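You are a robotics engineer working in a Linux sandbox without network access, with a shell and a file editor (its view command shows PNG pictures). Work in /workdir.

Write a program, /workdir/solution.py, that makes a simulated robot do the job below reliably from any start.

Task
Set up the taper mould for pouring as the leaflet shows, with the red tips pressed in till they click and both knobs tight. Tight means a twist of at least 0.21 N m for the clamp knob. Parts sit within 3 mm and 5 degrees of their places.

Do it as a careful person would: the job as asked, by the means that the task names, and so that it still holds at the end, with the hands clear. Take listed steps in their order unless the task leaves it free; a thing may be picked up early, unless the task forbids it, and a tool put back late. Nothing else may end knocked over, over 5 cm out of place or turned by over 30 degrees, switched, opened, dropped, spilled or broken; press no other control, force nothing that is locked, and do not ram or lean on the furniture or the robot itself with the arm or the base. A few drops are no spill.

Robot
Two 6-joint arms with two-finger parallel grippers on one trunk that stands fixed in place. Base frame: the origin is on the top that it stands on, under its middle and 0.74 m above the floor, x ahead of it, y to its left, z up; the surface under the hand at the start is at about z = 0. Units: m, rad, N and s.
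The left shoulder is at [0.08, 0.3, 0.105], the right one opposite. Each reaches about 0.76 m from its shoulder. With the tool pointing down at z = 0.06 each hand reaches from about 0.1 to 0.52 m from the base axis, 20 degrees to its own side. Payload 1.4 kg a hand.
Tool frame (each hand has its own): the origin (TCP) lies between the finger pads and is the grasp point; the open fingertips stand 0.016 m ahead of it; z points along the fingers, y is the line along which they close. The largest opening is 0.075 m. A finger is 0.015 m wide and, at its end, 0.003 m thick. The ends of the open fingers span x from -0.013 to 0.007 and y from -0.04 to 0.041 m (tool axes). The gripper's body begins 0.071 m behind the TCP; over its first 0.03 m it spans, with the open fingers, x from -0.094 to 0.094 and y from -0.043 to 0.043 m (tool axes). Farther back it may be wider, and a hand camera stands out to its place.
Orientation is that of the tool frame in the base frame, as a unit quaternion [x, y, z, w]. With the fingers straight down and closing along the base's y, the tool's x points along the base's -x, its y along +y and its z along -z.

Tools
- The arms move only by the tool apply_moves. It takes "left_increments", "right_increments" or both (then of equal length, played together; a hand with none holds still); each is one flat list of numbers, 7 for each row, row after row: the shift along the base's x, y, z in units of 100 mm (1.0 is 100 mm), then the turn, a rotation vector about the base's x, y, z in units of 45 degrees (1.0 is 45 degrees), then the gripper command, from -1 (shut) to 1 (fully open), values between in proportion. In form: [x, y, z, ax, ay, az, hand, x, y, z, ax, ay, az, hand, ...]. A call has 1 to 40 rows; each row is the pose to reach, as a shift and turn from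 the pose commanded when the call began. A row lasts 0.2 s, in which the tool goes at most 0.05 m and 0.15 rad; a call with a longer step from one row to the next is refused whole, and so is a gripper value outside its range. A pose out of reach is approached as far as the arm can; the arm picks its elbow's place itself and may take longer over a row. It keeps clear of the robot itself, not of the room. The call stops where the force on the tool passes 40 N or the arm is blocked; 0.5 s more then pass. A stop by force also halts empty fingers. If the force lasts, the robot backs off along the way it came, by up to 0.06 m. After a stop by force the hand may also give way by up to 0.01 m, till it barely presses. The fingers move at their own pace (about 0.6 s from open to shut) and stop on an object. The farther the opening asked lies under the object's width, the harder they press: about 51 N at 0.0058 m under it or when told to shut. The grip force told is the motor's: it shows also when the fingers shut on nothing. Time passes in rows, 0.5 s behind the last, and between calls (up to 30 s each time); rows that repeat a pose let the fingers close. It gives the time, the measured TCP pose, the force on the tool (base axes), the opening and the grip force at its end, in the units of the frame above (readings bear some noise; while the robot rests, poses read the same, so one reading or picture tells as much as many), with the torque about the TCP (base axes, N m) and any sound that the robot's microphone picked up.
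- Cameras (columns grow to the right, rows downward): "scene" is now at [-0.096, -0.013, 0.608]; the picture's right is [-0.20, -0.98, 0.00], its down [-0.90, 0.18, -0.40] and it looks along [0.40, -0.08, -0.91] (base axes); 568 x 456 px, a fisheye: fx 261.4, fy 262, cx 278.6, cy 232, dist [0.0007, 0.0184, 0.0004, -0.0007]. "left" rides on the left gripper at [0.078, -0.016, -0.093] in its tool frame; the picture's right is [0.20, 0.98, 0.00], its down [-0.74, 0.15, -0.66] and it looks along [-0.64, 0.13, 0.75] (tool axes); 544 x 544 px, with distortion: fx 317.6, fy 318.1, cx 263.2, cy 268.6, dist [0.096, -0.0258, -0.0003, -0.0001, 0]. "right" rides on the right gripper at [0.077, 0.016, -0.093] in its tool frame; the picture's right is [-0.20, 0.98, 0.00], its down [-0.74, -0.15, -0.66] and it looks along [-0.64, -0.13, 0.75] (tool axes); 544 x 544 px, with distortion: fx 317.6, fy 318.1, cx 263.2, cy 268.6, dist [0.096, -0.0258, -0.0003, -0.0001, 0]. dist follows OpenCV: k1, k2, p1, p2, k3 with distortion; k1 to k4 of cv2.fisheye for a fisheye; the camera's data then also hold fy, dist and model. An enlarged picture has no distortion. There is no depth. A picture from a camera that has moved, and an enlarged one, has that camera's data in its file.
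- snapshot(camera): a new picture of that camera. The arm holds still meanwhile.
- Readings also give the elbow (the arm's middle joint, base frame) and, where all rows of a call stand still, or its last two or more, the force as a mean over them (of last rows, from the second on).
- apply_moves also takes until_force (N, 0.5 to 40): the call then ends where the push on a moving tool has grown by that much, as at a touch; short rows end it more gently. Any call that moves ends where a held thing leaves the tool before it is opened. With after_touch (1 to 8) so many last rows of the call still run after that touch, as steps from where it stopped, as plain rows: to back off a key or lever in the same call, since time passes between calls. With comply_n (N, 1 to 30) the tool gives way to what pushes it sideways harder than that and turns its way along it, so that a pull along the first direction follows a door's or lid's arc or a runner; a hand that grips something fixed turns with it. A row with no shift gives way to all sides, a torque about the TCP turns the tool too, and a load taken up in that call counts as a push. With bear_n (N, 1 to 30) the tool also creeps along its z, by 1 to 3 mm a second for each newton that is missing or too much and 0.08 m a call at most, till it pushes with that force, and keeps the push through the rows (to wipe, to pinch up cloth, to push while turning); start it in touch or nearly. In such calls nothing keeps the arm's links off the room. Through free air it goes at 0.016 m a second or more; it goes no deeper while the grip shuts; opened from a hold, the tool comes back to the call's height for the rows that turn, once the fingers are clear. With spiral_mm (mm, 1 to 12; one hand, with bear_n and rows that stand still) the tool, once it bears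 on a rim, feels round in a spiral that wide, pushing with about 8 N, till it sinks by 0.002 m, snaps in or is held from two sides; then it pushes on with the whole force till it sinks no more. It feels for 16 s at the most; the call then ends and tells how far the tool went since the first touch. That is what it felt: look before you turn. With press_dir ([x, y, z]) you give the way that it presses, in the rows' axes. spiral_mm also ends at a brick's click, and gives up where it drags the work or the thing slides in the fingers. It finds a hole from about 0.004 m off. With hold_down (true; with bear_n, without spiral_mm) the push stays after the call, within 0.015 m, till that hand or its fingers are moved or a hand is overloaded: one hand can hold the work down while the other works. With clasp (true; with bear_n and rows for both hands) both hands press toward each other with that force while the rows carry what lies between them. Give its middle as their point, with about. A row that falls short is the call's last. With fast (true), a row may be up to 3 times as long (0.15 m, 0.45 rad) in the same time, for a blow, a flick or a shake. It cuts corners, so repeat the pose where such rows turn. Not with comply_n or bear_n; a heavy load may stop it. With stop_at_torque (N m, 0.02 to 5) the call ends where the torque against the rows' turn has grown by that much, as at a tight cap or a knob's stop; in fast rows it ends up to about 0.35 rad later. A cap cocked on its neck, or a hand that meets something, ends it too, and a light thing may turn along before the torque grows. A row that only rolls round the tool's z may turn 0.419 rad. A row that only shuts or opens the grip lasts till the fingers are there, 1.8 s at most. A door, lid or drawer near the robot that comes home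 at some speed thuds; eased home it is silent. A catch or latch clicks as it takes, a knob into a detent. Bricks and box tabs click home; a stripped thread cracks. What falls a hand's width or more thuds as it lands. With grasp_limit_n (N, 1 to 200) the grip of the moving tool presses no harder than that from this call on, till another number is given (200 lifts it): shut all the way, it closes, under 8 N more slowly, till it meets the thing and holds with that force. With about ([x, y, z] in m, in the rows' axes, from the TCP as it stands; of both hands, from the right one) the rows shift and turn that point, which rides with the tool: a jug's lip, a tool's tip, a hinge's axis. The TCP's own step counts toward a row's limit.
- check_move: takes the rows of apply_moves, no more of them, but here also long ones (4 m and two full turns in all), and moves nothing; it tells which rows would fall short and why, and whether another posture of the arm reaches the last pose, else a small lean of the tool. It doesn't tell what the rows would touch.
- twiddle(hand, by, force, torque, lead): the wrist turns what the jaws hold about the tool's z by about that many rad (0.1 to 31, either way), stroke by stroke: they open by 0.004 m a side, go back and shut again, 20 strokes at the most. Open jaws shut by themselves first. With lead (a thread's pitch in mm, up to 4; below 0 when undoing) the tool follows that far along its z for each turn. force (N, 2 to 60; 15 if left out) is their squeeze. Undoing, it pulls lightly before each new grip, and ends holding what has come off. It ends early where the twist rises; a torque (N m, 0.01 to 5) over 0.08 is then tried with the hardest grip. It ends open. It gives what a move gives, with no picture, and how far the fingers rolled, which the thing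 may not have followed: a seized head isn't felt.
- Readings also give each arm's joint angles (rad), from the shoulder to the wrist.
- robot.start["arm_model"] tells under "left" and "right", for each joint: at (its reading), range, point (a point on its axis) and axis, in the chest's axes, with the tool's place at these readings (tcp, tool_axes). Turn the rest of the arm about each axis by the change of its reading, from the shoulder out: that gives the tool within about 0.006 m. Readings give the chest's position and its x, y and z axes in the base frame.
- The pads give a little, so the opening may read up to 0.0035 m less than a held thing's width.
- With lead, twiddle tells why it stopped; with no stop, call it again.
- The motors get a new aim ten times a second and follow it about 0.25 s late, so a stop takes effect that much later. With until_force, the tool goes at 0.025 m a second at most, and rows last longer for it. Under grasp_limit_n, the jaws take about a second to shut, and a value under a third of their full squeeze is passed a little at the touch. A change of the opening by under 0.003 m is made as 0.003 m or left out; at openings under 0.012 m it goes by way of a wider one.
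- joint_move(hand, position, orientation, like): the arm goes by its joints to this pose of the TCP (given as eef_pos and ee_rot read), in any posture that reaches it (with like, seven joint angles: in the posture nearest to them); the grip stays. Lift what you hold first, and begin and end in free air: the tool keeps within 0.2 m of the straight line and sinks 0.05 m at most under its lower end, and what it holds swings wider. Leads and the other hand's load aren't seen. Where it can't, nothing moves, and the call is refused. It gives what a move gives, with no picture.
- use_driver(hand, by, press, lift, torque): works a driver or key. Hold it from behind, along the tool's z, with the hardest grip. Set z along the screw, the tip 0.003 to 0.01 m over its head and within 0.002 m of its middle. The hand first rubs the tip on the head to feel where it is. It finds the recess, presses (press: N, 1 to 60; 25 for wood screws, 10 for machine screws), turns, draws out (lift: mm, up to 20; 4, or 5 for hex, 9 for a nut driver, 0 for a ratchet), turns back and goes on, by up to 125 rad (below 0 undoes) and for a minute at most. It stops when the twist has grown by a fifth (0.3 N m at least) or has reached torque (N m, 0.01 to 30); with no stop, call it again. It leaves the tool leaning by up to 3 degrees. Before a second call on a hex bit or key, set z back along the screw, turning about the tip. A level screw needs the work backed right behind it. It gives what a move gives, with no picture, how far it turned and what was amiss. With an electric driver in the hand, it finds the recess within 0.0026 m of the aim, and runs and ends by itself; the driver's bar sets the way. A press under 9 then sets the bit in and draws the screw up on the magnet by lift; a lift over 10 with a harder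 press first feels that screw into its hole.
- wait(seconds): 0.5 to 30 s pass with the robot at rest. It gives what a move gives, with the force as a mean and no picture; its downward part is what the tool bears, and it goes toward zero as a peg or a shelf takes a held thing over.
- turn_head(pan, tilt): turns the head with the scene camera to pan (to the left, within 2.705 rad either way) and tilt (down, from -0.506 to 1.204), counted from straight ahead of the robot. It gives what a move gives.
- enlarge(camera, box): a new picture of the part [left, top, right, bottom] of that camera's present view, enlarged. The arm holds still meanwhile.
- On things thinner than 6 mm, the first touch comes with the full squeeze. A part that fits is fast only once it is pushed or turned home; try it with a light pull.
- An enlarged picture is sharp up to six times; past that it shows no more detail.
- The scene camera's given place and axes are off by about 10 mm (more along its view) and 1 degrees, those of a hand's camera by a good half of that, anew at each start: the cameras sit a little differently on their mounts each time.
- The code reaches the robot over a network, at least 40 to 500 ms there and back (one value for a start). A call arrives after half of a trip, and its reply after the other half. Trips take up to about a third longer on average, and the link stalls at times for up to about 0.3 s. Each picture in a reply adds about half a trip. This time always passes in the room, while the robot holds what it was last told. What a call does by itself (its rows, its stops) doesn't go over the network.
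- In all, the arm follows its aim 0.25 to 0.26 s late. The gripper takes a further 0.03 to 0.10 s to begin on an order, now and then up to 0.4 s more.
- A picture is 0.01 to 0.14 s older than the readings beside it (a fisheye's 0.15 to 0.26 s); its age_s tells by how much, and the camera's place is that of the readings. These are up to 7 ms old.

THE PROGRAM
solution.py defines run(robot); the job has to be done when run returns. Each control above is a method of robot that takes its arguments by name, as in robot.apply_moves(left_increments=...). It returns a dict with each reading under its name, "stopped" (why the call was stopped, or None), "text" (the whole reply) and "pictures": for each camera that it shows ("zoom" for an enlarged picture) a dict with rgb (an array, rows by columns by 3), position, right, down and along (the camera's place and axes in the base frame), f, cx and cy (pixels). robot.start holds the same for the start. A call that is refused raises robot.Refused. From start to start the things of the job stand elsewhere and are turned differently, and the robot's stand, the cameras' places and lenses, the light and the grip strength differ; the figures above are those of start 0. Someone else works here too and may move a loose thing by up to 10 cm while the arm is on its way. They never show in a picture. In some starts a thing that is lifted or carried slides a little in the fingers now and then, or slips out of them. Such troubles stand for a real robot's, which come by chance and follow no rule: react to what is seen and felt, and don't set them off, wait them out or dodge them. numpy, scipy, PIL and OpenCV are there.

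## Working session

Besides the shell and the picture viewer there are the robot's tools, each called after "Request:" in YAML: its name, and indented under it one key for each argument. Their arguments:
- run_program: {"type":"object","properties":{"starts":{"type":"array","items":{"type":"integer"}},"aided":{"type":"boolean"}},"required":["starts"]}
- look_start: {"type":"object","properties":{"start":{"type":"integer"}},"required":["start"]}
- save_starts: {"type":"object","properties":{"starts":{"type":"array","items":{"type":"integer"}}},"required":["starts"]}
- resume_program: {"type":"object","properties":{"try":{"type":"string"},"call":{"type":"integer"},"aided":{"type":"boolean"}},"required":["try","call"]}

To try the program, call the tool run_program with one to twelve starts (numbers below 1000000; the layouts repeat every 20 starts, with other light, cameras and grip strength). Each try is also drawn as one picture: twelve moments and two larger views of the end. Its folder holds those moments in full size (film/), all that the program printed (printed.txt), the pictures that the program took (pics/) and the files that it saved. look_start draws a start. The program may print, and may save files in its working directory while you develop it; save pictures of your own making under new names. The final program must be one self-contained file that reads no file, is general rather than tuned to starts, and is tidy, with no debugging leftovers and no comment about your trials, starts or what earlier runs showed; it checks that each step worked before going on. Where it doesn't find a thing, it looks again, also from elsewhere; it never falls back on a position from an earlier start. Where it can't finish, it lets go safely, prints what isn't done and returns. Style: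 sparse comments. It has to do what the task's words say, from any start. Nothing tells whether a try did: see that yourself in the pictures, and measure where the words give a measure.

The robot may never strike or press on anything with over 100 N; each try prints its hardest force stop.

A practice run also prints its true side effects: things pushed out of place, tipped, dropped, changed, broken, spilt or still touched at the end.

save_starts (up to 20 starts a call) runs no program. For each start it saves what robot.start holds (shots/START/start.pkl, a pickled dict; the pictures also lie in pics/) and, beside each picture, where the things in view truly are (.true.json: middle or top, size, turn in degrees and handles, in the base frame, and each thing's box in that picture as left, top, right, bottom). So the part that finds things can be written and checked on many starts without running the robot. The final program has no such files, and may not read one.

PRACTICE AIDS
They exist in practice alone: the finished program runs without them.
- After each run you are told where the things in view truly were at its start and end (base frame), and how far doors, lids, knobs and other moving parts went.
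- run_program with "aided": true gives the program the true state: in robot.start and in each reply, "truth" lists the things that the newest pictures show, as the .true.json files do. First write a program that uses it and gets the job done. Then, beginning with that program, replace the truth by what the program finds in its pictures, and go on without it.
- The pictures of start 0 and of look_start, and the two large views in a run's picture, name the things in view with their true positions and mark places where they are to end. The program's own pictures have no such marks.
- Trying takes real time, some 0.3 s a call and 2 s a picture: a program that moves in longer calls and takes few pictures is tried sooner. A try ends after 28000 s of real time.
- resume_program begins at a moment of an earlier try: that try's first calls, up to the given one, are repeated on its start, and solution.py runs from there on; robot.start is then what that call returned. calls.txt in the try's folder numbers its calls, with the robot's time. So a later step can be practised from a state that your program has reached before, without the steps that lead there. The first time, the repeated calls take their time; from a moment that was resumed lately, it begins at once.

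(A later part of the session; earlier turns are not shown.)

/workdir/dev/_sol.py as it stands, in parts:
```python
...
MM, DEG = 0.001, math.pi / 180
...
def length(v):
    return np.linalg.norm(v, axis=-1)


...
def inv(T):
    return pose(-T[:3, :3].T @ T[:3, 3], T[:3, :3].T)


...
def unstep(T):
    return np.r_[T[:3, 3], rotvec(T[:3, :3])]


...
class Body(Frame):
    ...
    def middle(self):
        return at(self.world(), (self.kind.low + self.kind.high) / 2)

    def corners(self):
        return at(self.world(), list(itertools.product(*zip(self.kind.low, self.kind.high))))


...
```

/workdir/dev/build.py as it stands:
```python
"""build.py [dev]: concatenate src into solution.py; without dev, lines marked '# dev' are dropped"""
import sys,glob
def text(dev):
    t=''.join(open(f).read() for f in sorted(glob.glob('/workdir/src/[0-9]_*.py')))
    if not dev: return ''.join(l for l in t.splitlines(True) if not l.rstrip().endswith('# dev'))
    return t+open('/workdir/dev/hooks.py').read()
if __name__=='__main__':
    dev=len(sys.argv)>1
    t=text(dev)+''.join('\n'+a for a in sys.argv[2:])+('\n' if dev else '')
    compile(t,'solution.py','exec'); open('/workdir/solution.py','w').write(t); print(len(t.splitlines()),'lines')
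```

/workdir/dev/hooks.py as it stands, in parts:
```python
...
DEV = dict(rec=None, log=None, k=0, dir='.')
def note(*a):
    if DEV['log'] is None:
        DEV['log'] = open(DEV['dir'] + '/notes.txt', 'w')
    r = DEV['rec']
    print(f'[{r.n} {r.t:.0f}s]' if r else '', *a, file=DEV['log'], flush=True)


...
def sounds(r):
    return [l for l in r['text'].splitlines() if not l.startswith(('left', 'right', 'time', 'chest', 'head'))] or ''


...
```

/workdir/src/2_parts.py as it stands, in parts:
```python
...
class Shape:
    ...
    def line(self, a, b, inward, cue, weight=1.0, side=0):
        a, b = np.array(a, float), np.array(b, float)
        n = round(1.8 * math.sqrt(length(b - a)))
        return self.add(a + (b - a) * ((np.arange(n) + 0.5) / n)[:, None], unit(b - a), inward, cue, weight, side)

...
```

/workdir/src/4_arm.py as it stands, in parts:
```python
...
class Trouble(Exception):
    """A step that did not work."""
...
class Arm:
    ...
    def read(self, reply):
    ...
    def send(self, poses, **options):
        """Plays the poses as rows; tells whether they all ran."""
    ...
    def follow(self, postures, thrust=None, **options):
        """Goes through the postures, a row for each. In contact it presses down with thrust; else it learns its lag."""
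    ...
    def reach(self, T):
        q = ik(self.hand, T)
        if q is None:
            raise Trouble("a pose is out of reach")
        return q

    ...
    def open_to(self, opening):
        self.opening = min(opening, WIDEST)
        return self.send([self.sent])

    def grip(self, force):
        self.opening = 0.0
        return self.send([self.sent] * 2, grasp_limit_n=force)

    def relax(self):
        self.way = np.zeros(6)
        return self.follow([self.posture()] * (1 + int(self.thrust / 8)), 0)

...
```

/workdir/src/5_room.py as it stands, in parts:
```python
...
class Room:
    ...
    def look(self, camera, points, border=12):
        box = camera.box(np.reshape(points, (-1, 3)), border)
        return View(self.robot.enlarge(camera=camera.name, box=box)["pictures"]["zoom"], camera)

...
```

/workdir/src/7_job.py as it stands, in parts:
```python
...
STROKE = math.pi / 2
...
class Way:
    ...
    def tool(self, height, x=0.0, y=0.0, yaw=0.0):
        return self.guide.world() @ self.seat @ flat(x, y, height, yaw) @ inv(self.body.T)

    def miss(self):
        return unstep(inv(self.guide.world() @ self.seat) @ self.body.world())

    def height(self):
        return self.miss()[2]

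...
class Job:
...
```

```bash
cd /workdir/runs && grep -E "PLAN|hover|down|felt|released|STOP|not seen" 025_start14/notes.txt | cut -c1-150 | head -40; grep -A30 "PLAN trough" 025_start14/notes.txt | grep -E "lower|grip|hand" | cut -c1-150
```

```text
[181 266s] ==== PLAN tube left cost 0.5 lean 30 0.08
[194 287s] hover [-0.6 -0.4 63.3] [0.1 1.9 0.1] F [1.8, -0.9, 1.3] gap 22.6  true [0.309, 0.125, 0.136] [0.086, 0.186] 0
[210 309s] down [ 1.1  0.7 -1. ] [ 0.2 -0.2 -0.1] F [-2.1, 0.9, 2.0] gap 22.6  true [0.309, 0.127, 0.072] [0.022, 0.123] 2
[213 312s] released [ 1.2  0.5 -0.8] [-0.7 -0.8 -0.1] F [0.9, -0.3, -0.6] gap 32.6  true [0.31, 0.127, 0.072] [0.022, 0.122] 1
[213 312s] ==== PLAN tube left cost 2.0 lean 30 0.04
[225 330s] hover [ 0.8 -0.1 67.6] [ 0.1 -0.4 -0.3] F [1.2, -1.1, 1.3] gap 22.2  true [0.313, 0.086, 0.139] [0.089, 0.189] 1
[243 355s] down [-0.4  0.5  0.2] [0.1 0.3 0.3] F [0.8, 0.6, 1.4] gap 22.2  true [0.314, 0.087, 0.072] [0.022, 0.122] 1
[246 358s] released [-0.2  1.1 -0. ] [0.1 0.2 0.3] F [-0.7, 0.0, -1.5] gap 32.2  true [0.314, 0.087, 0.072] [0.022, 0.122] 1
[246 358s] ==== PLAN tube left cost 2.0 lean 30 0.0
[258 378s] hover [-0.  -0.2 66.1] [ 0.1  0.  -0.1] F [2.6, -1.3, -0.2] gap 22.6  true [0.317, 0.047, 0.138] [0.088, 0.188] 1
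[276 402s] down [-0.6 -0.2 -0.3] [ 0.  -0.3  0.1] F [-1.9, 0.8, 0.3] gap 22.6  true [0.317, 0.048, 0.072] [0.022, 0.122] 1
[279 405s] released [-0.7  0.1 -0.3] [-0.3 -0.2  0.1] F [0.6, 0.2, -1.3] gap 32.6  true [0.318, 0.048, 0.072] [0.022, 0.122] 0
[279 405s] ==== PLAN tube left cost 1.5 lean 30 -0.04
[291 420s] hover [-0.4  0.7 65.3] [ 0.2 -0.3 -0.3] F [3.6, -2.8, 2.3] gap 22.9  true [0.32, 0.007, 0.136] [0.086, 0.186] 1
[308 443s] down [1.4 1.4 0.5] [-0.3  0.   0.3] F [-1.8, 2.1, 0.9] gap 22.9  true [0.321, 0.008, 0.072] [0.022, 0.122] 1
[311 446s] released [1.6 0.9 0.5] [-0.2  0.3  0.3] F [-0.3, -1.6, -1.2] gap 31.8  true [0.322, 0.008, 0.072] [0.022, 0.122] 1
[311 446s] ==== PLAN tube left cost 0.9 lean 30 -0.08
[323 462s] hover [-0.5  0.2 63.6] [ 0.5  0.2 -0.1] F [2.3, -1.8, 0.9] gap 22.9  true [0.325, -0.033, 0.134] [0.084, 0.184] 1
[341 486s] down [-0.8  0.8  0.3] [-0.1 -0.1  0.1] F [1.8, -1.7, 2.5] gap 22.9  true [0.325, -0.032, 0.072] [0.022, 0.122] 1
[344 490s] released [0.1 1.1 0.2] [-0.3  0.2  0.1] F [0.1, -0.7, -2.0] gap 31.8  true [0.325, -0.032, 0.072] [0.022, 0.122] 1
[344 490s] ==== PLAN trough left cost 1.8 lean 30 0.0
[358 505s] hover [ 0.9  0.9 21. ] [ 0.3 -0.5 -0. ] F [4.0, -3.5, -0.8] gap 51.8  true [0.317, 0.048, 0.152] [0.136, 0.167] 1
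[365 511s] base not seen
[365 511s] down [-0.1 -0.5 -0.4] [-0.6  0.2  0.1] F [-2.2, 2.2, -6.0] gap 51.8  true [0.318, 0.048, 0.13] [0.116, 0.145] 0
[368 514s] released [-0.1 -0.8 -0.7] [ 0.1 -0.2  0.1] F [0.1, 0.0, -2.2] gap 59.9  true [0.318, 0.048, 0.13] [0.116, 0.144] 0
[350 497s] at grip [-0.44  0.13 -1.56]
[353 500s] in hand [ 0.82  0.06 -0.13] [-0.13 -0.13  0.07]
[359 507s]   lower 0 [0.4 0.5 9.9] [ 0.3 -0.3  0. ] F [1.9, -1.5, -1.5] gap 51.8  true [0.317, 0.048, 0.141] [0.126, 0.155] 0
[360 509s]   lower 0 [ 0.1  0.1 -0.1] [-0.2  0.3  0. ] F [1.2, -1.9, -0.1] gap 51.8  true [0.318, 0.048, 0.131] [0.116, 0.146] 0
[361 510s]   lower 2 [-0.4  0.1 -0.3] [-0.2  0.3  0.1] F [-0.7, -0.6, 1.3] gap 51.8  true [0.318, 0.048, 0.13] [0.116, 0.145] 0
```

```bash
cd /workdir/runs && ls 025_start14/cp* | tail -2; grep -E "lower" 025_start14/notes.txt | sed -n '1,12p' | cut -c1-150; grep -B4 -A3 "base not seen" 025_start14/notes.txt | cut -c1-140; rm -rf 024_start14/pics 024_start14/*.jpg; df -h /workdir | tail -1; ps aux --sort=-%cpu | head -4 | cut -c1-150
```

```text
025_start14/cp0344.pkl
025_start14/cp0368.pkl
[195 289s]   lower 0 [-0.2 -0.1 54. ] [-0.3 -0.2  0.2] F [0.8, -1.6, 2.1] gap 22.6  true [0.308, 0.126, 0.127] [0.076, 0.177] 2
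[196 291s]   lower 1 [ 1.   0.3 51.5] [-0.7 -1.5  0.2] F [-1.0, 0.9, 7.7] gap 22.6  true [0.308, 0.127, 0.125] [0.074, 0.176] 4
[197 293s]   lower 9 [ 1.4 -1.  47.2] [-0.1 -0.1 -0. ] F [-0.5, 1.1, 8.3] gap 22.6  true [0.309, 0.127, 0.119] [0.068, 0.169] 2
[198 294s]   lower 9 [ 1.3 -1.3 42. ] [-0.2 -0.4  0. ] F [1.1, -0.6, 9.7] gap 22.6  true [0.309, 0.127, 0.114] [0.063, 0.164] 2
[199 296s]   lower 10 [ 2.3 -0.6 34.7] [-0.3 -0.7  0.1] F [0.6, -1.8, 9.9] gap 22.6  true [0.309, 0.127, 0.106] [0.056, 0.157] 3
[200 298s]   lower 10 [ 2.1 -1.  20.6] [-0.2 -0.   0.1] F [0.4, -0.4, 9.3] gap 22.6  true [0.31, 0.127, 0.092] [0.041, 0.142] 2
[201 300s]   lower 8 [ 2.6 -2.   9.5] [-0.5 -0.8  0. ] F [1.0, -0.7, 10.6] gap 22.6  true [0.31, 0.126, 0.081] [0.031, 0.132] 3
[202 302s]   lower 11 [ 3.2 -1.9  6.3] [-0.6 -1.1  0. ] F [-1.6, 0.6, 18.3] gap 22.6  true [0.31, 0.127, 0.08] [0.03, 0.131] 3
[203 303s]   lower 18 [ 0.  -1.3 -1.1] [-0.   0.2 -0.1] F [1.3, -0.5, 17.8] gap 22.6  true [0.309, 0.127, 0.072] [0.022, 0.122] 2
[204 305s]   lower 16 [ 1.  -1.3  0.7] [-0.4 -0.5 -0.2] F [0.2, -0.8, 18.4] gap 22.6  true [0.309, 0.127, 0.072] [0.022, 0.122] 2
[205 306s]   lower 20 [-1.1 -0.6 -3. ] [-0.2  0.1 -0.3] F [-1.5, -0.5, 22.2] gap 22.6  true [0.309, 0.127, 0.072] [0.022, 0.122] 2
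[206 308s]   lower 19 [-1.2 -0.5 -3.4] [-0.1  0.1 -0.3] F [-1.1, 0.3, 23.6] gap 22.6  true [0.309, 0.127, 0.072] [0.022, 0.122] 2
[363 511s]   see#110 left trough n=210 shown=0.74 share=0.87 chi=1 [-0.3 -0.1 -0.2] [ 0.  -0.2 -0.1]
[364 511s]   see#111 left trough n=204 shown=0.72 share=0.87 chi=0 [-0.  0. -0.] [-0. -0.  0.]
[365 511s]   see#112 scene base n=601 shown=0.62 share=0.36 chi=2 [ 0.1 -0.  -0.1] [0. 0. 0.]
[365 511s]   see#113 scene base n=601 shown=0.62 share=0.37 chi=1 [ 0.3 -0.1 -0.1] [0.  0.  0.1]
[365 511s] base not seen
[365 511s]   see#114 scene trough n=216 shown=0.64 share=0.91 chi=6 [ 0.2 -0.4  0.3] [-0.4  0.   0.1]
[365 511s] down [-0.1 -0.5 -0.4] [-0.6  0.2  0.1] F [-2.2, 2.2, -6.0] gap 51.8  true [0.318, 0.048, 0.13] [0.116, 0.145] 0
[368 514s]   see#115 left trough n=214 shown=0.71 share=0.96 chi=1 [ 0.  -0.4 -0.3] [ 0.7 -0.3  0. ]
/dev/vda        252G  2.4G   79G   3% /
USER       PID %CPU %MEM    VSZ   RSS TTY      STAT START   TIME COMMAND
root         1  0.2  0.3  65424 13296 ?        S<Ll 02:05   1:51 /process_api --firecracker-init --addr 0.0.0.0:2024 --max-ws-buffer-size 32768 --bloc
root      4345  0.2  0.0      0     0 ?        I    11:02   0:16 [kdamond.0]
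```

```bash
cd /workdir && cat > dev/x.py <<'E'
def screw(self, way):
    arm, body, room = way.arm, way.body, self.room
    def rep(what):
        t=[c for c in DEV['rec'].truth if c['name']=='clamp knob' and length(c['centre']-body.middle())<.03]
        m=way.miss()
        note(what,(m[:3]/MM).round(1),(m[3:]/DEG).round(1),'F',arm.reply[arm.hand+'_ft_force'],'M',arm.reply[arm.hand+'_moment'],'gap %.1f'%(arm.gap/MM),sounds(arm.reply),*[(c['centre'],c['foot_top_z'],c['yaw'],c['tilt']) for c in t])
    h=way.height()
    for k in range(4):
        h-=4*MM
        arm.line(way.tool(h),pace=.002,thrust=0); rep('down')
        if way.height()>h+2*MM: break
    def arc(a,b,h,rate,**kw):
        n=int(abs(b-a)/rate)+1
        return arm.follow([arm.reach(way.tool(h,yaw=y)) for y in np.linspace(a,b,n+1)[1:]],**kw)
    for k in range(34):
        h=way.height()
        ok=arc(0,-STROKE,h-.3*MM,.07,thrust=3 if k<3 else 1,stop_at_torque=.25); rep('stroke %d'%k)
        if not ok:
            for j in range(2):
                arm.send([arm.sent]*2); rep('zero')
            note(arm.reply['text'][:700])
            arm.thrust=0; arm.open_to(.042); rep('open')
            a=arm.tcp
            arm.read(self.robot.joint_move(hand=arm.hand,position=list(arm.reply[arm.hand+'_eef_pos']),orientation=list(arm.reply[arm.hand+'_ee_rot']))); rep('joint_move'); note(unstep(inv(a)@arm.tcp)*1000)
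            arm.sent=a
            break
        h=way.height()
        arm.relax(); arm.open_to(.042)
        arc(-STROKE,0,h,.14,thrust=0)
        if k%6==0: room.look(arm.camera,body.corners())
        arm.grip(30)
        if k<3: rep('  regrip')
    raise Trouble('end')
Job.screw=screw
OPT=dict(lax=1,cap=620,cp="/workdir/runs/025_start14/cp0368.pkl")
E
python3 dev/build.py dev "$(cat dev/x.py)"
```

```text
1657 lines
```

Request:
resume_program:
  try: "025_start14"
  call: 368
  aided: true

```text
start 14: the program ran to its end; ended at 839 s after 142 calls; force stops 0; side effects: none; picture: runs/026_start14/film.png
truly, at the start (base frame, m): mould base middle [0.318, 0.047, 0.068], turned -84.0 degrees; mould tube middle [0.392, 0.48, 0.06], turned -90.0 degrees; wick pin middle [0.362, -0.198, 0.085], turned -88.0 degrees; mould tube middle [0.392, 0.432, 0.06], turned -90.0 degrees; wick pin middle [0.363, -0.243, 0.085], turned -88.0 degrees; mould tube middle [0.392, 0.384, 0.06], turned -90.0 degrees; wick pin middle [0.364, -0.288, 0.085], turned -88.0 degrees; mould tube middle [0.392, 0.336, 0.06], turned -90.0 degrees; wick pin middle [0.366, -0.332, 0.085], turned -88.0 degrees; mould tube middle [0.391, 0.288, 0.06], turned -90.0 degrees; wick pin middle [0.367, -0.377, 0.085], turned -88.0 degrees; tube brace middle [0.483, -0.175, 0.017], turned -94.0 degrees; pouring trough middle [0.491, 0.226, 0.014], turned -89.0 degrees; wick bridge middle [0.408, 0.052, 0.006], turned -90.0 degrees; mould tip middle [0.293, 0.309, 0.012], turned 172.0 degrees; mould tip middle [0.201, 0.367, 0.012], turned 1.0 degrees
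truly, at the end (base frame, m): mould base middle [0.318, 0.047, 0.068], turned -84.0 degrees; mould tube middle [0.309, 0.127, 0.079], turned 170.0 degrees; wick pin middle [0.362, -0.198, 0.085], turned -88.0 degrees; mould tube middle [0.314, 0.087, 0.072], turned 111.0 degrees; wick pin middle [0.363, -0.243, 0.085], turned -88.0 degrees; mould tube middle [0.318, 0.047, 0.072], turned 111.0 degrees; wick pin middle [0.364, -0.288, 0.085], turned -88.0 degrees; mould tube middle [0.319, 0.007, 0.105], turned -104.0 degrees; wick pin middle [0.366, -0.332, 0.085], turned -88.0 degrees; mould tube middle [0.325, -0.032, 0.072], turned -175.0 degrees; wick pin middle [0.367, -0.377, 0.085], turned -88.0 degrees; tube brace middle [0.318, 0.047, 0.075], turned -84.0 degrees; pouring trough middle [0.367, 0.058, 0.026], turned -88.0 degrees; mould tip middle [0.321, 0.007, 0.02], turned 148.0 degrees; mould tip middle [0.314, 0.087, 0.02], turned 79.0 degrees; mould tip middle [0.318, 0.047, 0.02], turned -126.0 degrees
Not done: end
```

```bash
cd /workdir/runs && grep -vE "travel" 026_start14/notes.txt | cut -c1-180 | head -64
```

```text
[368 515s] ==== PLAN knob left cost 2.8 lean 40 0.148
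[370 518s]   see#1 left knob n=64 shown=1.00 share=0.63 chi=10 [-1.2 -1.   1.6] [-0.3  0.1 -0.2]
[370 518s]     knob [120.3  41.6  12.5] yaw 15.5 tilt 0.0 sd [0.4 0.3 0.1]
[372 520s]   see#2 left knob n=64 shown=1.00 share=0.46 chi=7 [ 0.1 -1.1  1.3] [-0.3  0.   0. ]
[372 520s] again [ 2.08 -0.46 -0.26]
[374 522s]   see#3 left knob n=64 shown=1.00 share=0.53 chi=3 [-0.2 -0.1  0.2] [-0.   0.1 -0. ]
[374 522s] at grip [ 1.46 -0.34  0.16]
[375 524s] shut 31.8 42.3
[377 525s]   see#4 left knob n=58 shown=0.91 share=0.59 chi=2 [-0.1  0.4  0.1] [-0.8  0.3 -0. ]
[377 525s] in hand [0.93 0.24 1.26] [-0.09  0.8  -0.16]
[380 531s]   see#5 left base n=183 shown=0.21 share=0.38 chi=4 [ 1.   1.1 -1.4] [ 0.2 -0.2  0. ]
[380 531s]   see#6 left base n=185 shown=0.22 share=0.36 chi=2 [ 0.9  0.1 -1. ] [ 0.1 -0.2  0.6]
[380 531s] base not seen
[380 531s]   see#7 left knob n=57 shown=0.89 share=0.80 chi=2 [ 0.   0.2 -0.1] [-0.2  0.1  0.1]
[381 531s]   see#8 left knob n=57 shown=0.89 share=0.67 chi=1 [0.  0.1 0.1] [ 0. -0.  0.]
[382 531s]   see#9 scene base n=880 shown=0.93 share=0.31 chi=0 [ 0.  0. -0.] [-0. -0. -0.]
[382 531s]   see#10 scene base n=881 shown=0.93 share=0.42 chi=6 [ 0.4  2.8 -0.1] [-0.1 -0.1 -0.4]
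[382 531s] base not seen
[382 531s]   see#11 scene knob n=19 shown=0.30 share=0.16 chi=1 [ 0.4  0.1 -0.1] [ 0.  -0.1 -0. ]
[382 531s]   see#12 scene knob n=21 shown=0.33 share=0.33 chi=3 [-2.1  1.3 -1. ] [-1.3 -0.4 -0.7]
[382 531s] hover [ 0.1  0.1 17.9] [-0.1  0.3  0.3] F [-0.7, -1.5, 0.8] gap 31.8 
[383 533s] down [ 1.2 -0.5 12.9] [-0.2  0.1 -0.1] F [0.6, -0.8, 0.2] M [0.0, 0.0, 0.02] gap 31.8 
[384 534s] down [ 0.4 -0.7  6.5] [ 0.1 -0.3  0.4] F [-0.9, -0.5, 0.5] M [-0.01, -0.01, 0.01] gap 31.8 
[385 534s] down [ 0.4 -1.3  5.7] [-0.  -0.2 -0.3] F [2.5, -3.2, 4.3] M [0.3, 0.42, 0.07] gap 31.8 
[386 536s] down [ 0.7 -1.3  5.2] [-0.3 -0.1 -0.6] F [0.6, -2.8, 4.3] M [0.33, 0.13, -0.02] gap 31.8 
[387 544s] stroke 0 [-0.2  1.   4.7] [  0.1   0.3 -90. ] F [-1.5, -0.9, 2.4] M [0.02, 0.07, 0.07] gap 31.8 
[392 550s]   regrip [-0.6 -1.1  4. ] [-0.1 -0.2  0.4] F [0.1, 0.4, 0.2] M [-0.1, -0.01, 0.04] gap 31.8 
[393 558s] stroke 1 [-1.   1.4  3.3] [  0.1   0.6 -90.1] F [-1.2, -2.4, 1.2] M [0.15, 0.13, 0.1] gap 31.8 
[397 564s]   regrip [-0.4 -0.8  1.5] [-0.2 -0.1  0.1] F [0.1, 1.3, -0.5] M [-0.05, 0.0, -0.04] gap 31.8 
[398 571s] stroke 2 [-0.8  1.2  0.7] [  0.1   0.3 -89.7] F [-2.6, -0.9, 1.7] M [0.02, 0.01, 0.06] gap 31.8 
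[402 577s]   regrip [-0.6 -0.5 -1.3] [-0.1 -0.   0.2] F [-0.2, 1.5, 0.3] M [-0.12, -0.02, -0.03] gap 31.8 
[403 583s] stroke 3 [-0.5  1.1 -2.3] [  0.3   0.5 -90.1] F [-2.5, -1.7, 0.3] M [0.01, 0.01, 0.08] gap 31.8 
[408 596s] stroke 4 [-1.   1.2 -3.8] [  0.1   0.5 -90.1] F [-1.6, -0.8, -0.2] M [0.03, 0.02, 0.09] gap 31.8 
[413 609s] stroke 5 [-1.   1.2 -5.5] [  0.1   0.5 -90.1] F [-2.6, -2.7, -0.2] M [0.01, -0.04, 0.11] gap 31.8 
[418 621s] stroke 6 [-0.7  1.2 -7.8] [  0.2   0.5 -89.9] F [-1.4, -0.4, 0.4] M [0.02, -0.03, 0.1] gap 31.8 
[424 634s] stroke 7 [-1.1  1.5 -9.7] [  0.2   0.4 -90.1] F [-2.5, -0.8, 1.0] M [-0.09, -0.1, 0.11] gap 31.8 
[429 646s] stroke 8 [ -1.2   1.3 -11.8] [  0.    0.6 -90. ] F [-1.8, -1.1, -0.1] M [0.05, 0.05, 0.06] gap 31.4 
[434 658s] stroke 9 [ -0.9   1.2 -13.7] [  0.1   0.3 -89.9] F [-1.9, -1.2, 0.5] M [0.03, 0.02, 0.02] gap 31.4 
[439 671s] stroke 10 [ -0.2   1.1 -16.5] [  0.    0.5 -89.9] F [-2.8, -2.6, -0.7] M [0.26, -0.04, 0.07] gap 31.4 
[444 682s] stroke 11 [ -0.3   1.1 -18.1] [  0.1   0.2 -90. ] F [-1.5, -0.6, 0.2] M [0.02, -0.01, 0.1] gap 31.4 
[449 696s] stroke 12 [ -1.2   1.5 -19.9] [ -0.    0.8 -90. ] F [-1.8, -3.1, -0.3] M [0.12, 0.08, 0.11] gap 31.1 
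[455 709s] stroke 13 [ -0.9   1.2 -22.5] [  0.2   0.5 -89.8] F [-1.6, -0.5, -0.1] M [-0.07, -0.02, 0.05] gap 31.1 
[460 722s] stroke 14 [ -0.6   1.5 -24.3] [  0.2   0.6 -90.2] F [-2.6, -1.3, -0.6] M [0.06, -0.02, 0.05] gap 30.7 
[465 735s] stroke 15 [ -0.8   1.4 -25.7] [  0.3   0.4 -90.2] F [-2.2, -2.0, 0.1] M [0.0, -0.07, 0.08] gap 30.7 
[470 748s] stroke 16 [ -1.    1.4 -28.3] [ -0.    0.5 -90.3] F [-2.5, -2.9, 0.7] M [0.17, 0.04, 0.09] gap 30.3 
[475 761s] stroke 17 [ -1.2   1.3 -30.1] [ -0.1   0.7 -90.1] F [-2.1, -3.4, 0.4] M [0.23, 0.07, 0.09] gap 30.3 
[480 772s] stroke 18 [ -0.7   1.3 -32.1] [  0.2   0.4 -90.2] F [-3.2, -1.1, 0.6] M [0.05, -0.02, 0.07] gap 30.3 
[486 785s] stroke 19 [ -1.6   1.7 -34.3] [ -0.    0.8 -89.9] F [-2.5, -2.7, 0.4] M [0.09, 0.05, 0.04] gap 30.0 
[491 798s] stroke 20 [ -0.7   1.3 -36.2] [  0.1   0.4 -90. ] F [-2.1, -1.6, -0.2] M [0.04, 0.03, 0.07] gap 30.0 
[496 810s] stroke 21 [ -1.4   1.7 -38.1] [ -0.1   0.9 -90. ] F [-1.9, -2.5, 0.2] M [0.23, 0.12, 0.06] gap 29.6 
[501 822s] stroke 22 [ -1.1   1.6 -40.4] [  0.1   0.7 -90.4] F [-2.5, -1.9, -0.3] M [0.04, -0.08, 0.08] gap 29.6 
[506 835s] STOPPED left stopped in row 20 (left hand): the torque grew by the amount asked; the commanded pose is now the measured one
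[506 835s] stroke 23 [ -1.7   1.6 -42.2] [  0.2   0.8 -74.3] F [0.0, 0.8, 0.0] M [0.02, -0.02, -0.14] gap 29.2 ['stopped in row 20 (left hand): the torque grew by the amount asked;
[507 836s] zero [ -1.8   1.9 -42.2] [  0.2   0.8 -74.3] F [0.8, 0.1, 0.2] M [0.01, 0.0, -0.08] gap 29.2 
[508 837s] zero [ -1.8   1.9 -42.2] [  0.2   0.8 -74.3] F [-0.1, 0.0, 0.9] M [0.04, 0.03, -0.04] gap 29.2 
[508 837s] time: 836.8
left_eef_pos: [0.3038, 0.1952, 0.1128]
left_ee_rot: [0.486, 0.805, -0.162, 0.3]
left_ft_force: [-0.1, 0.0, 0.9]
left_mean force: [0.66, -0.26, 0.25]
left_moment: [0.04, 0.03, -0.04]
left_finger_gap: 0.0292
left_grip_force: 29.7
left_joint angles: [0.208, -0.38, 0.0, 2.26, 0.752, 1.077, -0.749]
```

```bash
cd /workdir; wc -l src/* dev/*; ls runs/026_start14 runs/026_start14/film; nproc
```

```text
    210 src/1_geo.py
    217 src/2_parts.py
    254 src/3_vision.py
    152 src/4_arm.py
    189 src/5_room.py
    171 src/6_find.py
    293 src/7_job.py
      0 dev/__pycache__
   1620 dev/_sol.py
     15 dev/a7.py
     17 dev/base005.pkl
     10 dev/build.py
     35 dev/carve.py
      6 dev/ed.py
    135 dev/hooks.py
      1 dev/hull-1.npy
      1 dev/hull1.npy
     26 dev/m_base.py
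     16 dev/m_base2.py
     28 dev/m_fing.py
     23 dev/m_k.py
     18 dev/m_k2.py
     34 dev/m_k3.py
     36 dev/m_kin.py
     28 dev/m_knob.py
     68 dev/m_parts.py
     10 dev/m_ramp.py
     89 dev/meas.py
     35 dev/rec.py
     24 dev/replay.py
     17 dev/res.py
     35 dev/simple.py
     15 dev/t1.py
     17 dev/t_balls.py
     17 dev/t_balls2.py
      9 dev/t_c.py
     11 dev/t_c2.py
     21 dev/t_f.py
      8 dev/t_f2.py
     10 dev/t_f3.py
     57 dev/t_f4.py
     18 dev/t_find.py
     10 dev/t_k.py
     25 dev/t_p.py
     10 dev/t_p2.py
     35 dev/x.py
   4076 total
runs/026_start14:
calls.txt
cp0368.pkl
cp0382.pkl
film
film.png
log.pkl
notes.txt
pics
printed.txt
res.pkl
see0001.jpg
see0002.jpg
see0003.jpg
see0004.jpg
see0005.jpg
see0006.jpg
see0007.jpg
see0008.jpg
see0009.jpg
see0010.jpg
see0011.jpg
see0012.jpg
solution.py

runs/026_start14/film:
00_266s.png
01_296s.png
02_330s.png
03_367s.png
04_409s.png
05_453s.png
06_504s.png
07_559s.png
08_621s.png
09_696s.png
10_774s.png
11_839s.png
2wc: dev/__pycache__: Is a directory
```

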